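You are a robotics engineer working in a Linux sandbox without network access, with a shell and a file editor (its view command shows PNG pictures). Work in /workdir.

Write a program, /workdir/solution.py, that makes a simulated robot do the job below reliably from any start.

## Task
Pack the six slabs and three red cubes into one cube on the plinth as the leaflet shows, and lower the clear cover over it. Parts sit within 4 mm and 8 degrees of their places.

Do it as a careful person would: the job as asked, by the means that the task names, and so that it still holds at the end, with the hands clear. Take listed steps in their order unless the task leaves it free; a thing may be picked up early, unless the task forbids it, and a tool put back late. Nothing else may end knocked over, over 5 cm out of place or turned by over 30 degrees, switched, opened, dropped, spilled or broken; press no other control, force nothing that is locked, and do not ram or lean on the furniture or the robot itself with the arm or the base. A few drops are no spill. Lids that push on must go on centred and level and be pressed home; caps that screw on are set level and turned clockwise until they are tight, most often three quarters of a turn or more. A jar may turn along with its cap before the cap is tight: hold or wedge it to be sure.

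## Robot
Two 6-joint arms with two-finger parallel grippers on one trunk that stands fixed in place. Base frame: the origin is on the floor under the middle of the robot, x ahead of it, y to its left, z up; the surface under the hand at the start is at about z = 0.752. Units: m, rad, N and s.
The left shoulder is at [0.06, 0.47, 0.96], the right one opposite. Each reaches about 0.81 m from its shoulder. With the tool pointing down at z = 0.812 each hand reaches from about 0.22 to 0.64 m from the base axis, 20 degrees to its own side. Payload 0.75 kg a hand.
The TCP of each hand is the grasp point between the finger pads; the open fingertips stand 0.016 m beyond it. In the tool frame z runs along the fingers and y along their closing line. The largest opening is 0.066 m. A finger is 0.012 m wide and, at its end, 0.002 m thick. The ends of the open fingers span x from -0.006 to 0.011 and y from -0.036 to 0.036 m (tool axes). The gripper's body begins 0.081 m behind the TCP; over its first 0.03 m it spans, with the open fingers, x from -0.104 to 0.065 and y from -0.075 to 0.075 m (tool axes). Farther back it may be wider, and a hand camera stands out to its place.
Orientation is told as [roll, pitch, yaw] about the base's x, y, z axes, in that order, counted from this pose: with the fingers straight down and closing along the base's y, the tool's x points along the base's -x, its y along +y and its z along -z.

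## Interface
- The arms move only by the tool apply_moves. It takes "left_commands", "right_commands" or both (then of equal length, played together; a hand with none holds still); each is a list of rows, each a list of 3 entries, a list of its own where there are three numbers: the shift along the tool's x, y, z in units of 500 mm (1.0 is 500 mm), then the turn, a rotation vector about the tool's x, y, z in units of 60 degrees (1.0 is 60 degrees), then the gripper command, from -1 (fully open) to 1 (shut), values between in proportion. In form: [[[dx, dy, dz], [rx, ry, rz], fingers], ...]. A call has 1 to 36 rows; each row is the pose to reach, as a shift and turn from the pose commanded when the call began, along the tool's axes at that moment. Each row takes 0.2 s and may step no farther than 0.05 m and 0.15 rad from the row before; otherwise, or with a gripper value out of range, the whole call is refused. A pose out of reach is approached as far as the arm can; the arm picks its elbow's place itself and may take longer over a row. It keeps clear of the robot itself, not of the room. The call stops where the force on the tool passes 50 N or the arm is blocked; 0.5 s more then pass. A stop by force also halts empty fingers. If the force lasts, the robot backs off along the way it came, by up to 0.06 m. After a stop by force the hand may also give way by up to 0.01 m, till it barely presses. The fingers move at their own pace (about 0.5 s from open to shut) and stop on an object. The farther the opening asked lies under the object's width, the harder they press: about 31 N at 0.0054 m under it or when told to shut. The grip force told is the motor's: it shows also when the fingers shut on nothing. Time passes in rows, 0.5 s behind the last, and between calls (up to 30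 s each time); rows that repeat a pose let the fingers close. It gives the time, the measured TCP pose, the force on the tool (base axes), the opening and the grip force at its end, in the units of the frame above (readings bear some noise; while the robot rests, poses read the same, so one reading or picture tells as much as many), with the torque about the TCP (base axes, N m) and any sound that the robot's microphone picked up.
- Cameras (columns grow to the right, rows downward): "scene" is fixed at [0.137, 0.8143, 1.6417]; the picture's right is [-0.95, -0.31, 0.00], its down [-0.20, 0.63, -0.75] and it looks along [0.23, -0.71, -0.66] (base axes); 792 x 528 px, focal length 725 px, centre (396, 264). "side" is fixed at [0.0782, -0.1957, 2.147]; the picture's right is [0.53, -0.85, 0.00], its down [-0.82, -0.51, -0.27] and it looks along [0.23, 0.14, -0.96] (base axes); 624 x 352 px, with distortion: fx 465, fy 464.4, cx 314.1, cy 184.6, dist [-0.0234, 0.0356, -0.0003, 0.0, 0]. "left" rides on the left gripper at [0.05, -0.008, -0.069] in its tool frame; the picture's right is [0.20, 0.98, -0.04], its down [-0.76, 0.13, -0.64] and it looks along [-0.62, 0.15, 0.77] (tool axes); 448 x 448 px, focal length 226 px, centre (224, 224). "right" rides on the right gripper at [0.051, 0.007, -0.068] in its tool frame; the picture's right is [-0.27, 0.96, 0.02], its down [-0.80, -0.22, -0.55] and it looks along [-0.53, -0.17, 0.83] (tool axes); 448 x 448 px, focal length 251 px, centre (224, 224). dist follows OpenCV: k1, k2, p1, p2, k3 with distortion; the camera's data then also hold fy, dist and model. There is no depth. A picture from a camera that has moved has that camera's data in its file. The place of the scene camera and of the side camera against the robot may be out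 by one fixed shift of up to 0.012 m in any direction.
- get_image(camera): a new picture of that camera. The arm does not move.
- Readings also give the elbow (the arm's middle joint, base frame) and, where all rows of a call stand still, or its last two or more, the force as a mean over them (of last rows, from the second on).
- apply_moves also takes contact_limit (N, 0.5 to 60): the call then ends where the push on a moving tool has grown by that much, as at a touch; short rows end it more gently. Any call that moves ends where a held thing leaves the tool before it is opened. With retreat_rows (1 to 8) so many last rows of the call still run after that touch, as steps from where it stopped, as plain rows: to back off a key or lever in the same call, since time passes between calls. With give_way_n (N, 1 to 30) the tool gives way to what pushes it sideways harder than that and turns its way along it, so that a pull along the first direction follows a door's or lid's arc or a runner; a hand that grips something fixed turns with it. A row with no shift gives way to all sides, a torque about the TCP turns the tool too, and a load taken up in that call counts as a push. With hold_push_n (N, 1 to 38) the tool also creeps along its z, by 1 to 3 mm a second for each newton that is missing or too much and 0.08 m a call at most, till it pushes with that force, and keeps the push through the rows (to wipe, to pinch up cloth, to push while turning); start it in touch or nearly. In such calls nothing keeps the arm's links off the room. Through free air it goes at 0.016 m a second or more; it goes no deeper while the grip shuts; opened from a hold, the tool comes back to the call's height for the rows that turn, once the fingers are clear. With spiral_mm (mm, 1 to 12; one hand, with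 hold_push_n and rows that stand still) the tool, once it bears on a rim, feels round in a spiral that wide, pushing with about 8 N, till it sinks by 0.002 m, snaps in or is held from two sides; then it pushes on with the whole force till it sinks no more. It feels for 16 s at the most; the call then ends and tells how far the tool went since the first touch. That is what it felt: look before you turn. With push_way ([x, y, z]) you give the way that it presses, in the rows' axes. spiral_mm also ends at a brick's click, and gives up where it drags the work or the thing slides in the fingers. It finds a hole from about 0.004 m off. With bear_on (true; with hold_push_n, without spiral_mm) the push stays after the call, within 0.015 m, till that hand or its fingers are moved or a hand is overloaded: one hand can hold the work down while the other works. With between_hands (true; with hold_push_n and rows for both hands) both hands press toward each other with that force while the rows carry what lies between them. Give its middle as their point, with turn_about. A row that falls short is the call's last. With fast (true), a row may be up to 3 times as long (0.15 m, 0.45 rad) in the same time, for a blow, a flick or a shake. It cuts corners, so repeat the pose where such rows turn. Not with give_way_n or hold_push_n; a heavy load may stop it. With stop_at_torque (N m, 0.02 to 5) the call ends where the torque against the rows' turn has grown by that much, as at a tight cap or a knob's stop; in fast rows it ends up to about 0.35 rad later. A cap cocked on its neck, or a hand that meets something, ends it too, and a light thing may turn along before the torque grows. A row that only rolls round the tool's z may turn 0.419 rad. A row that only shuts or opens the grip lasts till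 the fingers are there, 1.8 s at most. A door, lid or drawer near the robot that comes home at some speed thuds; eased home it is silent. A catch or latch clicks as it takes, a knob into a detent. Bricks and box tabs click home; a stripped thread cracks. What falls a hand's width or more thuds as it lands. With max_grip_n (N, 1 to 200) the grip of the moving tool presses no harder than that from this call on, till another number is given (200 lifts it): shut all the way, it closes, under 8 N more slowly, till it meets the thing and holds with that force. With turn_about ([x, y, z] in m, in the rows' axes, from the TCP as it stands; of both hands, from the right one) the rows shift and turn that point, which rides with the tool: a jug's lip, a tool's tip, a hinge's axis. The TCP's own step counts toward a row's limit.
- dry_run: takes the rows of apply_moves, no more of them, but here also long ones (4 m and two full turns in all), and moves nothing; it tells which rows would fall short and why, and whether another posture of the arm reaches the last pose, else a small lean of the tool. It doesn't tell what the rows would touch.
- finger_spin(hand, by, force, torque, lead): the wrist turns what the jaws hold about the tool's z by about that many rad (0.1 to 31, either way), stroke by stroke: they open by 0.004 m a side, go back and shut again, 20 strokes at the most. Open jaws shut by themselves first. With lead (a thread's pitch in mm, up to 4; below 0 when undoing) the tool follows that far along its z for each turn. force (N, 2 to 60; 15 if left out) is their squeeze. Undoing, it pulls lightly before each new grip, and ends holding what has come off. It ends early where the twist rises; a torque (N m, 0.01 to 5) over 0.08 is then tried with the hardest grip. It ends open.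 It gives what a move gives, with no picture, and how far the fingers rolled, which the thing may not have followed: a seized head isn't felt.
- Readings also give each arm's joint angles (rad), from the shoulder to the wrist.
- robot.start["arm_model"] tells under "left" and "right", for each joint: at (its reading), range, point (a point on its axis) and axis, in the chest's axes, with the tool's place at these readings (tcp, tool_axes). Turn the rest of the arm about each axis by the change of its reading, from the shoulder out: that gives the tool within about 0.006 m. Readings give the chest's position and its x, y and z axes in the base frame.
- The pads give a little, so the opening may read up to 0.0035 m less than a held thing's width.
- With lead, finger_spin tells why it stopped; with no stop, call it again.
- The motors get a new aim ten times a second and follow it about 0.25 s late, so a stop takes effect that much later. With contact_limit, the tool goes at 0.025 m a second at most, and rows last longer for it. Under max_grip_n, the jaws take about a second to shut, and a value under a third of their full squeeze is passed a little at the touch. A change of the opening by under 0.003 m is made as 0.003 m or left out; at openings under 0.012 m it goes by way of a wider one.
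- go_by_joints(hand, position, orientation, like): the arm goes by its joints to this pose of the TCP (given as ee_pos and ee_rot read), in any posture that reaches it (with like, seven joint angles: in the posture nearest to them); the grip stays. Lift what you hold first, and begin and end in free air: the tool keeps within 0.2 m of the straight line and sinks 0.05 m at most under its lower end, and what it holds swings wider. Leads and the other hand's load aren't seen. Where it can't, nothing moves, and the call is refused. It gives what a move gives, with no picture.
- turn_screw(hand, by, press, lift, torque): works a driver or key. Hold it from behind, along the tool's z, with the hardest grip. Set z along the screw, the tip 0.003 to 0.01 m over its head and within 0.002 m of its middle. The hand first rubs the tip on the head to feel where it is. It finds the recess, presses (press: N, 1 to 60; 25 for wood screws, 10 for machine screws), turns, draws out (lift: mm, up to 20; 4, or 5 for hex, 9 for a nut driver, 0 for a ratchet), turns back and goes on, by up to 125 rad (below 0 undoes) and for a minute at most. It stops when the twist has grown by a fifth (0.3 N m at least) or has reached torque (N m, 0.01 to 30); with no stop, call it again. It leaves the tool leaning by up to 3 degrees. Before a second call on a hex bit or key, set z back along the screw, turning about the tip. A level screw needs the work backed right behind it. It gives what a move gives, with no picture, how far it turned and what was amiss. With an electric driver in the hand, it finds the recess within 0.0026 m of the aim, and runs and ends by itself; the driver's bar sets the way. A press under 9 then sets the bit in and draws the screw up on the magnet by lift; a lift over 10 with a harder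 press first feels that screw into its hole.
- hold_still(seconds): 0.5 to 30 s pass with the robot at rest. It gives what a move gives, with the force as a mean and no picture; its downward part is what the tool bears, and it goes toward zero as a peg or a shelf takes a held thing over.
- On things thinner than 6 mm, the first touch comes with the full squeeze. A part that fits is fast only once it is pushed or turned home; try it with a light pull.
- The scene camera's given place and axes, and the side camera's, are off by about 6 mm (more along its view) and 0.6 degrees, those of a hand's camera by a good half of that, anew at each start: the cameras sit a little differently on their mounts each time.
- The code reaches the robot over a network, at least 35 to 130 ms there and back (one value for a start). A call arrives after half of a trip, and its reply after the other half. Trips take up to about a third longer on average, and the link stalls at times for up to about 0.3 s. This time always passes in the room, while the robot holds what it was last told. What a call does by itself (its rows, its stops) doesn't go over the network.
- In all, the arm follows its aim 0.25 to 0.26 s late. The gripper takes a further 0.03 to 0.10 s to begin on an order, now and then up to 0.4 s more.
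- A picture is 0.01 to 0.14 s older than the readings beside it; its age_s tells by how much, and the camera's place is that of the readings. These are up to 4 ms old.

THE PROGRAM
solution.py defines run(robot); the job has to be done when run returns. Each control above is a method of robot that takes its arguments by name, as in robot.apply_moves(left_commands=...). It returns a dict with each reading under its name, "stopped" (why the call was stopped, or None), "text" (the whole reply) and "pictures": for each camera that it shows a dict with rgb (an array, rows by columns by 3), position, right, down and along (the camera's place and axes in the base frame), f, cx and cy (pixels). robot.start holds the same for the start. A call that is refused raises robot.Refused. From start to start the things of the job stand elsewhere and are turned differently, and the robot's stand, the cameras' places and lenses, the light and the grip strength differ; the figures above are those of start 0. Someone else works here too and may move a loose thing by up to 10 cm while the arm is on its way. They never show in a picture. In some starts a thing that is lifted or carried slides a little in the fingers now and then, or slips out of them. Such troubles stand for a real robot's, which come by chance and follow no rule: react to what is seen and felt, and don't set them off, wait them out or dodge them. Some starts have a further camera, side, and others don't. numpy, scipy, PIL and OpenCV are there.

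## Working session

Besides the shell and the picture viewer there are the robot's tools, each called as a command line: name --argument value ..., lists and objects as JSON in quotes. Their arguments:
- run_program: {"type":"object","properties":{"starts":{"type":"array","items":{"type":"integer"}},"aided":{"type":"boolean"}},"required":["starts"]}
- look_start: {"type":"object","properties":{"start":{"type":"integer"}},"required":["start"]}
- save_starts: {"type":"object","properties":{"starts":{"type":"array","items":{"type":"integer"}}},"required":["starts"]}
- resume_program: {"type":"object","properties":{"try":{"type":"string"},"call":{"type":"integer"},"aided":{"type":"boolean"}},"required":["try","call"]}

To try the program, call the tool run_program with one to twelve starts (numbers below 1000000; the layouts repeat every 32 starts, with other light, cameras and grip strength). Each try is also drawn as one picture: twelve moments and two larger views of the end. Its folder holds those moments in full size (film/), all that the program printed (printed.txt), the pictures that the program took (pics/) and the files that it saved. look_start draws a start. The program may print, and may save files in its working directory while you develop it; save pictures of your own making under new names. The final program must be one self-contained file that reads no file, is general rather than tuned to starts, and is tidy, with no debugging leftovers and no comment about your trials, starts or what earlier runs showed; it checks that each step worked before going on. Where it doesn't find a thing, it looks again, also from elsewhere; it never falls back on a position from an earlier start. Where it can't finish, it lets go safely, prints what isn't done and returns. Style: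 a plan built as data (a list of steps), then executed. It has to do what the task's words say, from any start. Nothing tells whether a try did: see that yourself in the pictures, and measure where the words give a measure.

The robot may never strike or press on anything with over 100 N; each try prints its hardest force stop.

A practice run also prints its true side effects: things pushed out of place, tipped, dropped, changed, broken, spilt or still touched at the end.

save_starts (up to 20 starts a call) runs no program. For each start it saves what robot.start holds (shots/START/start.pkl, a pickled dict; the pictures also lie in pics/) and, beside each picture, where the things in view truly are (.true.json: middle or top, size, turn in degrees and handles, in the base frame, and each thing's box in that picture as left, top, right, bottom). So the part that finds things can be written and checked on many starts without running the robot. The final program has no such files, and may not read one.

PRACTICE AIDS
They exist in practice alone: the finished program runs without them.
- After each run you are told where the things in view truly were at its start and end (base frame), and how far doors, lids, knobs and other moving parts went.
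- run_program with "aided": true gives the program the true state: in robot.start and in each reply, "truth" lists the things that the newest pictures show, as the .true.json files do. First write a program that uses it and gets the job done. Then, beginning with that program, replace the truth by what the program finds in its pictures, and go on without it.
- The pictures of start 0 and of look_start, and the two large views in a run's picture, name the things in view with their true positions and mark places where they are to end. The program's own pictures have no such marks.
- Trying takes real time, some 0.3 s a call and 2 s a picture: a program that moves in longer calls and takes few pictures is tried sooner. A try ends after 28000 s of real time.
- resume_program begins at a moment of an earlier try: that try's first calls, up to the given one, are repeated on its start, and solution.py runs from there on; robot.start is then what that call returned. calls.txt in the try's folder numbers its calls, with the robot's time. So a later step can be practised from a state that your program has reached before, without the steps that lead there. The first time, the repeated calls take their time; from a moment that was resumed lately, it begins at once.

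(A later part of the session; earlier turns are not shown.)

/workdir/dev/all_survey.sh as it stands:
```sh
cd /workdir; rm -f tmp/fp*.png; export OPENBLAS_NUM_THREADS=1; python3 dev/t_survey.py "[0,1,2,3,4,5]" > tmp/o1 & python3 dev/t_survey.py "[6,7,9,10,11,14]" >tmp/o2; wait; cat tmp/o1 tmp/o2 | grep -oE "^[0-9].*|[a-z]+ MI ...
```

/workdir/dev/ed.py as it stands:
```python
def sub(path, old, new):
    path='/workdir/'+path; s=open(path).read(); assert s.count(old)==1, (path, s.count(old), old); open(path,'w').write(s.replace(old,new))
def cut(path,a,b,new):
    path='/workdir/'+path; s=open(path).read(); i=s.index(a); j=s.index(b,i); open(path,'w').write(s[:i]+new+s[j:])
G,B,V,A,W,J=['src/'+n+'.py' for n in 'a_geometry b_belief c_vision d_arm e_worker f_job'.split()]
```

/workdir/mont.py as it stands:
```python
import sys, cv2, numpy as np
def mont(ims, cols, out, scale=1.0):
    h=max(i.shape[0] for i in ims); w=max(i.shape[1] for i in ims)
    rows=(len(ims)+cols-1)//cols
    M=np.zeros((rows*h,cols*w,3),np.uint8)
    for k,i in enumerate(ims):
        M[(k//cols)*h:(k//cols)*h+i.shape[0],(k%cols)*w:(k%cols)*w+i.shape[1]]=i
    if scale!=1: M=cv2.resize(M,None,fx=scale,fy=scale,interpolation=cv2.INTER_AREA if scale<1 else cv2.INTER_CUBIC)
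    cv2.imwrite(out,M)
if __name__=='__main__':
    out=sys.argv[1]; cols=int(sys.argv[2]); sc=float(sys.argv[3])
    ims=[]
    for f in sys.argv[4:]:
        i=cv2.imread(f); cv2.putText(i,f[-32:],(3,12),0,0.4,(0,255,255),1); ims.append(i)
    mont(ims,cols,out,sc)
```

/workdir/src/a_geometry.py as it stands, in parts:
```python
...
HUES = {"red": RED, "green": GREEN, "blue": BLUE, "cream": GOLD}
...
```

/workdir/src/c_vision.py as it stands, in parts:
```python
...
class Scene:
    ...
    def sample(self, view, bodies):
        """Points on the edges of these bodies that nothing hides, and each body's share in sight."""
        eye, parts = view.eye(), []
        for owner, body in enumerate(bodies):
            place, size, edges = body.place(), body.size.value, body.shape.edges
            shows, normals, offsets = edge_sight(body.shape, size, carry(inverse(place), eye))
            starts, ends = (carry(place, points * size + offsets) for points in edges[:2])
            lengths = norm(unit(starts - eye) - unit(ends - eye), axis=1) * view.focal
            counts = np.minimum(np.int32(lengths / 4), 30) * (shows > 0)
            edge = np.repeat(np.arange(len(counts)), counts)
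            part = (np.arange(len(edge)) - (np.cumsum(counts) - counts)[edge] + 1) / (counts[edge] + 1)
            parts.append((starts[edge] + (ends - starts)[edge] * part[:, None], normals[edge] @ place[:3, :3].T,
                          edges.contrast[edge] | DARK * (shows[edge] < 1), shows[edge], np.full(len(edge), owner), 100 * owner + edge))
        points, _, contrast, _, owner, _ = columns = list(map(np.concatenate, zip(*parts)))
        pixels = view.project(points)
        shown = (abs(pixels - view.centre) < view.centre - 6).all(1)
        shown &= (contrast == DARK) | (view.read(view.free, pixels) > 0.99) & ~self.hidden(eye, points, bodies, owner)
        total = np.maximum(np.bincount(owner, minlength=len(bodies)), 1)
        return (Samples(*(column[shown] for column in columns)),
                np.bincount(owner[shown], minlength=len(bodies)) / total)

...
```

View /workdir/tmp/b.png

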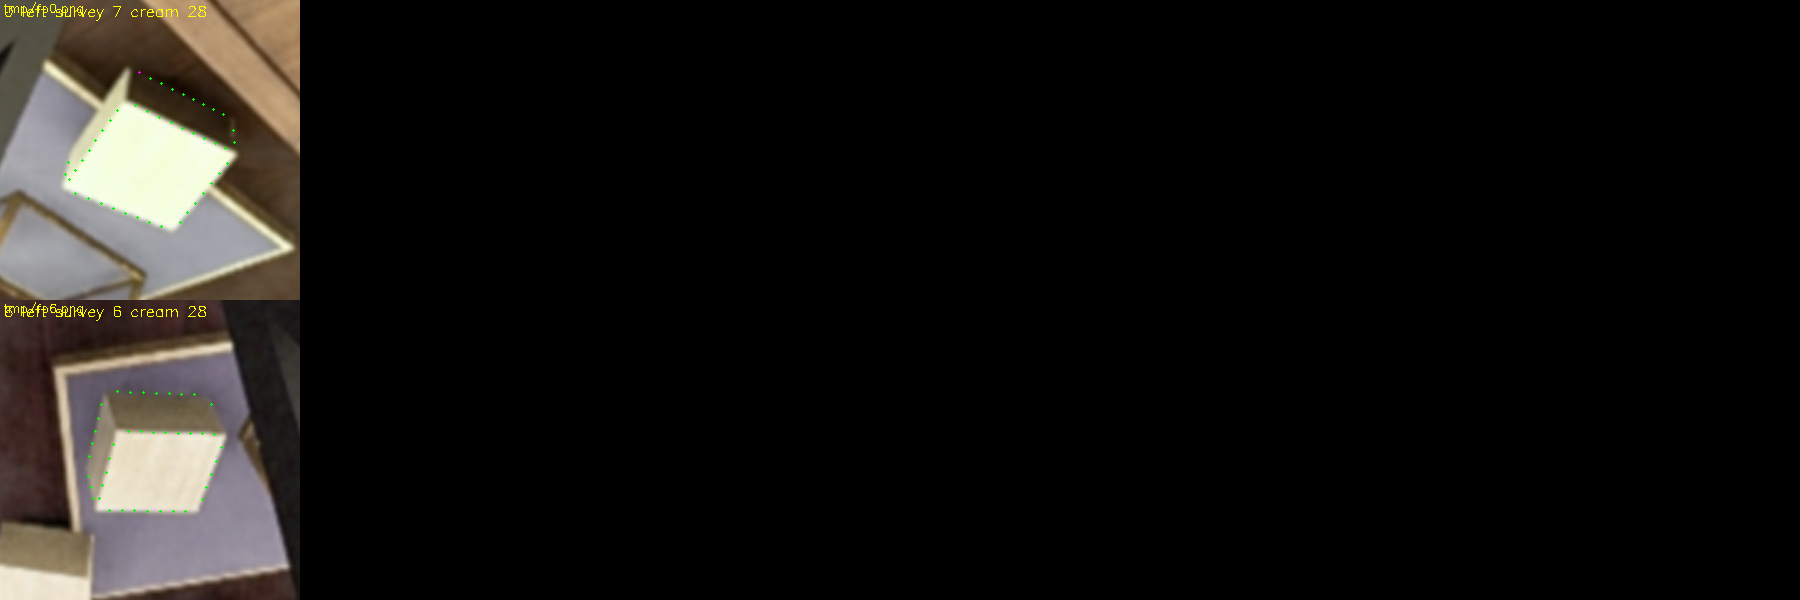

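```bash
cd /workdir && cat > /tmp/e3.py <<'EOF'
import sys; sys.path.insert(0,'/workdir/dev')
from ed import *
sub(V,'''            parts.append((starts''','''            weight = shows[edge] if body.parent is view.hand.tool and body.kind in HUES else np.ones(len(edge))
            parts.append((starts''')
sub(V,'DARK * (shows[edge] < 1), shows[edge],','DARK * (weight < 1), weight,')
EOF
python3 /tmp/e3.py; bash dev/all_survey.sh 2>&1 | cut -c1-200; echo; grep -oE "cov [^|]*" tmp/o1 tmp/o2 | tr '\n' ' '
```

```text
0 t 15 5 6 7 7 7 7 7 8 11 11 11 11 11 11 11 11 k 1.026 true 1.023 boa -5 -2 -1 y0 t0  board MISSING red MISSING
1 t 12 7 8 8 8 9 9 10 10 13 13 13 13 13 13 13 13 k 0.973 true 0.966 boa -1 3 1 y-0 t0  boa 1 4 2 y0 t0 
2 t 13 8 8 8 8 9 9 10 10 13 13 13 13 13 13 13! 13 k 0.991 true 0.980 boa 3 1 -3 y0 t0  boa 4 -1 -3 y-0 t0 
3 t 14 4 7 8 8 8 9 10 10 13 13 13 13 13 13 13 13 k 1.046 true 1.046 boa -4 -0 -2 y0 t0  boa -4 -2 -2 y-0 t0 
4 t 13 8 8 9 9 9 10 11 11 12 12 13 13 13 13 13 13 k 0.978 true 0.971 boa -0 0 0 y0 t0  boa 1 -0 1 y-0 t0 
5 t 13 4 7 8 8 9 9 9 9 13 13 13 13 13 13 13 13 k 0.948 true 0.947 boa 4 0 2 y0 t0  boa 5 -1 2 y-0 t0 
6 t 15 7 8 9 9 9 9 10 10 12 12 12 12 12 12 12 12 k 1.042 true 1.032 boa 2 8 -1 y1 t0  boa 5 7 -0 y0 t0  cover MISSING
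7 t 15 6 8 9 9 9 9 10 10 12 12 12 12 12 12 12 12 k 1.075 true 1.075 boa -4 -3 -4 y-0 t0  boa -6 -2 -4 y-0 t0  cover MISSING
9 t 16 4 5 7 7 8 8 8 8 12 12 12 12 12 12 12 12 k 0.965 true 0.961 boa 1 -0 -2 y-0 t0  board MISSING
10 t 13 5 6 7 8 8 9 10 10 13 13! 13 13 13 13 13 13 k 0.957 true 0.947 boa -2 1 -6 y-0 t0  boa -4 -3 -6 y-1 t0 
11 t 11 6 8 9 9 11 12 12 12 13 13 13 13 13 13 13 13! k 0.966 true 0.966 boa 2 -5 -3 y-0 t0  boa 8 -7 -3 y-0 t0 
14 t 14 7 8 8 8 9 9 10 10 11 12 13 13 13! 13! 13 13 k 1.049 true 1.046 boa -5 -6 3 y-1 t0  boa -8 -6 3 y-0 t0  

tmp/o1:cov -4 -3 -2 y1 t0  tmp/o1:cov 1 4 3 y0 t0  tmp/o1:cov 3 -1 -1 y-0 t0  tmp/o1:cov -2 -1 -3 y-0 t1  tmp/o1:cov 2 1 0 y0 t0  tmp/o1:cov 4 0 3 y0 t0  tmp/o2:cov 2 -1 -1 y0 t0  tmp/o2:cov -2 -3 -4 y-0 t1  tmp/o2:cov 4 -6 -3 y-1 t1  tmp/o2:cov -8 -6 2 y-1 t1  
```

```bash
cd /workdir && wc -l src/*.py && cat dev/build.sh && cat src/a_geometry.py src/b_belief.py
```

```text
  186 src/a_geometry.py
  219 src/b_belief.py
  406 src/c_vision.py
  141 src/d_arm.py
  342 src/e_worker.py
  314 src/f_job.py
 1608 total
cd /workdir; cat src/*.py dev/tail.py > solution.py; python3 -m py_compile solution.py && wc -l src/*.py | tail -1
"""Packs the block cube on its plinth as the leaflet shows and lowers the cover over it.

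The hand cameras follow the edges of all things of the job, and one Kalman filter holds their
poses together with the errors of the arms. The plinth is drawn into easy reach of both hands,
packed step by step, pushed back and covered. Each step is looked at before the next begins.
"""
import itertools
from collections import namedtuple

import cv2
import numpy as np
from scipy.linalg import block_diag
from scipy.spatial.transform import Rotation

MM = 0.001
DEG = np.pi / 180
X, Y, Z = np.eye(3)
FINGERS_DOWN = np.diag([-1.0, 1.0, -1.0])
inverse = np.linalg.inv
norm = np.linalg.norm


class Setback(Exception):
    """A move did not have the wanted result; the step may be tried again."""


# ---------------------------------------------------------------------------------- geometry

def rotation(vector):
    return cv2.Rodrigues(np.asarray(vector, float))[0]


def pose(position=(0, 0, 0), axes=np.eye(3)):
    matrix = np.eye(4)
    matrix[:3, :3], matrix[:3, 3] = axes, position
    return matrix


def carry(matrix, points):
    """Points given in a pose's own frame, in the frame that the pose is given in."""
    return np.asarray(points) @ matrix[:3, :3].T + matrix[:3, 3]


def moved(matrix, shift=(0, 0, 0), turn=(0, 0, 0)):
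    """The pose shifted, and turned about its own origin."""
    return pose(matrix[:3, 3] + shift, rotation(turn) @ matrix[:3, :3])


def twist(start, end):
    """The shift and the turn, six numbers, that lead from one pose to another."""
    turn = Rotation.from_matrix(end[:3, :3] @ start[:3, :3].T).as_rotvec()
    return np.r_[end[:3, 3] - start[:3, 3], turn]


def unit(vectors):
    return vectors / np.maximum(norm(vectors, axis=-1, keepdims=True), 1e-12)


def heading_of(vector):
    return np.arctan2(vector[1], vector[0])


def grid(*values):
    return np.stack(np.meshgrid(*values, indexing="ij"), -1).reshape(-1, len(values))


def box_distance(points, half):
    """Signed distance of points from a box about the origin."""
    beyond = np.abs(points) - half
    return norm(np.maximum(beyond, 0), axis=-1) + np.minimum(beyond.max(-1), 0)


# ------------------------------------------------------------------------------------ shapes
# The kit's proportions; its true size is one common factor, which is measured.

CELL = 24 * MM
PLAY = 0.2 * MM
PLINTH_HALF, PLINTH_HEIGHT = 55 * MM, 24 * MM
RECESS_HALF, RIM_HEIGHT = 36.4 * MM, 4 * MM
COVER_HALF, COVER_HEIGHT, COVER_TRIM = 41.6 * MM, 75.2 * MM, 4 * MM
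KNOB_RADIUS, KNOB_TOP = 11.8 * MM, 101.2 * MM
BOARD_HALF, BOARD_BORDER = np.array([85, 98, 5.4]) * MM, 5 * MM
FINGERTIP, PAD_MIDDLE, PAD_HALF, WIDEST = 15.5 * MM, 3.7 * MM, 5 * MM, 66 * MM

LIGHT, DARK, RED, GREEN, BLUE, GOLD = CONTRAST_BITS = 1 << np.arange(6)
HUES = {"red": RED, "green": GREEN, "blue": BLUE, "cream": GOLD}

# An edge joins two faces, which leave it along "wing" and "other". "contrast" holds the ways in
# which its first face may stand out. A faint edge counts only while its second face, which is
# "depth" wide, is seen broadly enough to part it from the next edge.
Edge = namedtuple("Edge", "start end wing other contrast bevel depth", defaults=(0, 1e3))
Shape = namedtuple("Shape", "edges solids half")


def shape(edges, solids, half):
    return Shape(Edge(*map(np.array, zip(*edges))), np.reshape(solids, (-1, 2, 3)), np.array(half))


def box_between(corner, opposite):
    """A box as its middle and its half sizes."""
    return (corner + opposite) / 2, abs(corner - opposite) / 2


def sides(half):
    """For each side of a rectangle: its outward direction and its two ends."""
    for out, along in ((X, Y), (Y, X), (-X, Y), (-Y, X)):
        yield out, (out - along) * half, (out + along) * half


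def block_shape(colour, cells):
    half = np.array(cells) * CELL / 2 - PLAY * (X + Y)
    bright, up, bevel = HUES[colour] | LIGHT, half * Z, 0.5 * MM
    edges = []
    for out, a, b in sides(half):
        edges.append(Edge(a + up, b + up, -out, -Z, bright, bevel))
        edges.append(Edge(a - up, b - up, -out, Z, bright | DARK, bevel, 2 * half[2]))
    for corner in grid((-1, 1), (-1, 1), (0,)):
        edges.append(Edge(corner * half - up, corner * half + up, -corner * X, -corner * Y,
                          bright | DARK, bevel))
    return shape(edges, [(np.zeros(3), half)], half)


def plinth_shape():
    half = np.array([PLINTH_HALF, PLINTH_HALF, PLINTH_HEIGHT / 2])
    top, floor, bevel = half * Z, (half[2] - RIM_HEIGHT) * Z, 0.7 * MM
    edges, solids = [], [(-RIM_HEIGHT / 2 * Z, half - RIM_HEIGHT / 2 * Z)]
    for (out, a, b), (_, c, d) in zip(sides(PLINTH_HALF), sides(RECESS_HALF)):
        edges.append(Edge(a + top, b + top, -out, -Z, LIGHT, bevel))
        edges.append(Edge(c + top, d + top, out, -Z, LIGHT | DARK | RED | GREEN, bevel))
        solids.append(box_between(a + top, d + floor))
    return shape(edges, solids, half)


def board_shape():
    top, edges = BOARD_HALF * Z, []
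    for (out, a, b), (_, c, d) in zip(sides(BOARD_HALF), sides(BOARD_HALF - BOARD_BORDER)):
        edges.append(Edge(a + top, b + top, -out, -Z, LIGHT, 0.7 * MM))
        edges.append(Edge(c + top, d + top, out, out, LIGHT))
    return shape(edges, [(np.zeros(3), BOARD_HALF)], BOARD_HALF)


def cover_shape():
    """The gold trim round the top and the foot. The walls mirror so much that they hide things."""
    half = np.array([COVER_HALF, COVER_HALF, COVER_HEIGHT / 2])
    knob = np.array([KNOB_RADIUS, KNOB_RADIUS, (KNOB_TOP - COVER_HEIGHT) / 2])
    top, foot = half * Z, (COVER_TRIM - half[2]) * Z
    edges, solids = [], [(top + knob * Z, knob)]
    for level, inset, wing, other in ((top, 0, -1, -Z), (top, COVER_TRIM, 1, -Z), (foot, -0.6 * MM, -1, -Z), (foot, 1.4 * MM, 1, Z)):
        edges += [Edge(a + level, b + level, wing * out, other, GOLD | LIGHT) for out, a, b in sides(COVER_HALF - inset)]
    solids += [box_between(a + top, b - top - 3 * MM * out) for out, a, b in sides(COVER_HALF)]
    return shape(edges, solids, half)


def finger_shape(opening):
    """The straight edges near the fingertips, in the tool's frame."""
    ends = np.array([(-0.9, 0, 16), (-14.8, 3.75, -24), (0, 0, 15.1), (8, 0, 15.1),
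                     (8.8, 1, 16), (14.4, 13.5, -12)]) * MM
    edges = []
    for side in (-1, 1):
        a, b, c, d, e, f = ends * (1, side, 1) + (side * opening / 2 - 0.5 * MM) * Y
        edges += [Edge(a, b, X, X, DARK), Edge(c, d, -Z, -Z, DARK), Edge(e, f, -X, -X, DARK)]
    return shape(edges, [], np.zeros(3))


def finger_points(opening, side, depths):
    """Points on the surface of one finger, at these distances behind its tip."""
    across, out, depth = grid((-1, -0.5, 0, 0.5, 1), (0, 1), depths).T
    half_width = PAD_HALF + np.where(across > 0, 0.22, 0.35) * depth
    thickness = 1.5 * MM + 0.45 * depth
    return np.c_[PAD_MIDDLE + across * half_width, side * (opening / 2 + out * thickness),
                 FINGERTIP - depth]


STANDING, LYING = (2, 1, 2), (2, 2, 1)
FORMS = {"board": [board_shape()], "plinth": [plinth_shape()], "cover": [cover_shape()],
         "red": [block_shape("red", (1, 1, 1))],
         "green": [block_shape("green", STANDING), block_shape("green", LYING)],
         "blue": [block_shape("blue", STANDING), block_shape("blue", LYING)],
         "cream": [block_shape("cream", LYING), block_shape("cream", STANDING)]}
KIT = {"blue": 2, "green": 2, "plinth": 1, "cover": 1, "cream": 2, "red": 3, "board": 2}
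FLAT = ("board", "plinth")
TABLE_GUESS = 0.752
ROBOT_PLATE = np.array([(0, 0, 0.7), (0.17, 0.7, 0.136)])
WORK_AREA = np.array([(0.2, -0.5), (0.72, 0.55)])


# ------------------------------------------------------------------------------------ belief

def spread(across, up, tilt, turn):
    """The covariance of a pose, from deviations in mm and degrees."""
    return np.diag([across * MM, across * MM, up * MM, tilt * DEG, tilt * DEG, turn * DEG]) ** 2


# How a thing may move: in any way, flat on what bears it, or hardly at all.
LOOSE, LEVEL, WEDGED = spread(1, 0.7, 1, 1.5), spread(1, 0.02, 0.02, 0.8), spread(0.1, 0.02, 0.02, 0.1)


def screw_map(frame):
    """Takes a shift and turn in a frame's axes to a twist about the base's origin."""
    axes = frame[:3, :3]
    return np.block([[axes, np.cross(frame[:3, 3], axes.T).T], [0 * axes, axes]])


class Belief:
    """A Kalman filter over the errors of all uncertain values and frames."""

    def __init__(self):
        self.items, self.cov = [], np.zeros((0, 0))

    def add(self, item, cov):
        start = len(self.cov)
        self.items.append(item)
        self.cov = block_diag(self.cov, cov)
        return slice(start, len(self.cov))

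    def state(self):
        return [item.value for item in self.items], self.cov.copy()

    def restore(self, state):
        self.cov = state[1].copy()
        for item, value in zip(self.items, state[0]):
            item.value = value

    def correct(self, change):
        for item in self.items:
            item.correct(change[item.span])

    def solve(self, rows, misses, weights):
        """The change that these measurements ask for, and the covariance after them."""
        weighted = rows.T * weights
        cov = np.linalg.solve(np.eye(len(self.cov)) + self.cov @ (weighted @ rows), self.cov)
        return cov @ (weighted @ misses), (cov + cov.T) / 2


class Value:
    def __init__(self, belief, value, cov):
        self.belief, self.value = belief, value
        self.span = belief.add(self, cov)

    def correct(self, change):
        self.value = self.value + change

    def rows(self):
        return np.eye(len(self.belief.cov))[self.span]

    def cov(self):
        return self.belief.cov[self.span, self.span]

    def widened(self, cov):
        """A covariance of this value as one of the whole state."""
        return self.rows().T @ cov @ self.rows()

    def loosen(self, cov):
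        self.belief.cov += self.widened(cov)

    def reset(self, value, cov, memory=0.0):
        """Begins anew at this value; "memory" is the share of the old error that stays."""
        self.value = value
        self.belief.cov[self.span] *= memory
        self.belief.cov[:, self.span] *= memory
        self.loosen(cov)

    def pin(self, indices, misses, deviations):
        """Takes in that some entries are known to be off by these amounts."""
        change, self.belief.cov = self.belief.solve(
            self.rows()[indices], np.array(misses), np.array(deviations) ** -2.0)
        self.belief.correct(change)


class Frame(Value):
    """An uncertain pose within a parent frame."""

    def __init__(self, belief, parent, value, cov):
        super().__init__(belief, value, cov)
        self.parent = parent

    def correct(self, change):
        self.value = moved(self.value, change[:3], change[3:])

    def ground(self):
        return self.parent.place() if self.parent else np.eye(4)

    def place(self):
        return self.ground() @ self.value

    def lever(self):
        return screw_map(self.ground() @ pose(self.value[:3, 3]))

    def motion(self):
        """How the frame moves with each entry of the filter's state."""
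        return self.lever() @ self.rows() + (self.parent.motion() if self.parent else 0)

    def attach(self, parent):
        """From now on the frame moves with this parent."""
        relative = self.motion() - parent.motion()
        self.value, self.parent = inverse(parent.place()) @ self.place(), parent
        step = np.eye(len(self.belief.cov))
        step[self.span] = np.linalg.solve(self.lever(), relative)
        self.belief.cov = step @ self.belief.cov @ step.T


class Body(Frame):
    """A thing of the job. Its frame lies in its middle."""

    def __init__(self, kind, parent, form, size):
        super().__init__(parent.belief, parent, np.eye(4), np.zeros((6, 6)))
        self.kind, self.shape, self.size = kind, form, size
        self.known, self.seen_from, self.missed = False, [], 0
        self.freedom = self.full_freedom = LEVEL if kind in FLAT else LOOSE

    def half(self):
        return self.shape.half * self.size.value

    def wander(self, amount):
        """The covariance of a move by about so many mm and degrees."""
        return amount ** 2 * self.freedom

    def upright(self, form):
        """Names the axes anew after the body was turned over into this shape."""
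        turn = max(fitting_turns(self, form), key=lambda turn: self.place()[2, :3] @ turn[2])
        self.value, self.shape = self.value @ pose(axes=turn.T), form

    def corners(self):
        return grid((-1, 1), (-1, 1), (-1, 1)) * self.half()


class Linkage(Value):
    """An arm's six joints; the uncertain value is what their readings are off by."""

    JOINTS = [0, 1, 3, 4, 5, 6]

    def __init__(self, belief, start, side):
        super().__init__(belief, np.zeros(6), np.diag([0.6, 0.7, 1.0, 1.5, 2.0, 2.5]) ** 2 * DEG ** 2)
        model = start["arm_model"][side]
        chest = pose(start["chest position"], np.transpose(start["chest axes"]))
        self.zero, self.limits, points, axes = (
            np.array(model[name])[self.JOINTS] for name in ("at", "range", "point", "axis"))
        self.points, self.axes = carry(chest, points), unit(axes @ chest[:3, :3].T)
        self.tcp = chest @ pose(model["tcp"], Rotation.from_matrix(model["tool_axes"]).as_matrix().T)
        self.angles = self.zero

    def forward(self, angles):
        """The tool's pose, and each joint's twist about the base's origin."""
        link, points, axes = np.eye(4), [], []
        for point, axis, turn in zip(self.points, self.axes, angles - self.zero):
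            points.append(carry(link, point))
            axes.append(link[:3, :3] @ axis)
            turned = rotation(axis * turn)
            link = link @ pose(point - turned @ point, turned)
        return link @ self.tcp, np.c_[np.cross(points, axes), axes].T

    def backward(self, goal, angles):
        """The angles near the given ones that bring the tool to the goal, or None."""
        for _ in range(25):
            tool, screws = self.forward(angles)
            miss = twist(tool, goal)
            if norm(miss) < 1e-6:
                return angles
            step = np.linalg.solve(screws, screw_map(pose(tool[:3, 3])) @ miss)
            angles = angles + step * min(1, 0.5 / np.abs(step).max())
        return None

    def place(self):
        return self.forward(self.angles + self.value)[0]

    def motion(self):
        return self.forward(self.angles + self.value)[1] @ self.rows()


class Hand:
    """What is known of one hand: where its tool and its camera are and how wide it is open."""

    SLACK = spread(1.2, 1.2, 0.5, 0.4)
    JITTER = spread(0.35, 0.35, 0.12, 0.12)

    def __init__(self, belief, start, side):
        self.side = side
        self.linkage = Linkage(belief, start, side)
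        self.tool = Frame(belief, self.linkage, np.eye(4), self.SLACK)
        self.bracket = inverse(self.told(start)) @ camera_pose(start["pictures"][side])
        self.camera = Frame(belief, self.tool, self.bracket, spread(2.5, 2.5, 0.25, 0.25))
        self.opening = start[side + "_grip_width"]
        self.fingers = Body("fingers", self.tool, None, Value(belief, np.ones(3), np.zeros((3, 3))))

    def told(self, reading):
        """The tool's pose as a reading tells it."""
        axes = Rotation.from_euler("xyz", reading[self.side + "_ee_rot"]).as_matrix()
        return pose(reading[self.side + "_ee_pos"], axes @ FINGERS_DOWN)

    def follow(self, told, near=None):
        """Takes in a new told pose. The farther the arm went, the more its slack has changed."""
        angles = self.linkage.backward(told, self.linkage.angles if near is None else near)
        travel = norm((angles - self.linkage.angles) * (5, 5, 4, 2, 2, 1.2))
        memory = np.exp(-travel)
        slack = memory * twist(np.eye(4), self.tool.value)
        self.tool.reset(moved(np.eye(4), slack[:3], slack[3:]),
                        (1 - memory ** 2) * self.SLACK + min(1, 0.1 + 30 * travel) * self.JITTER, memory)
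        self.linkage.angles = angles


def camera_pose(picture):
    axes = np.transpose([picture["right"], picture["down"], picture["along"]])
    return pose(picture["position"], Rotation.from_matrix(axes).as_matrix())
```

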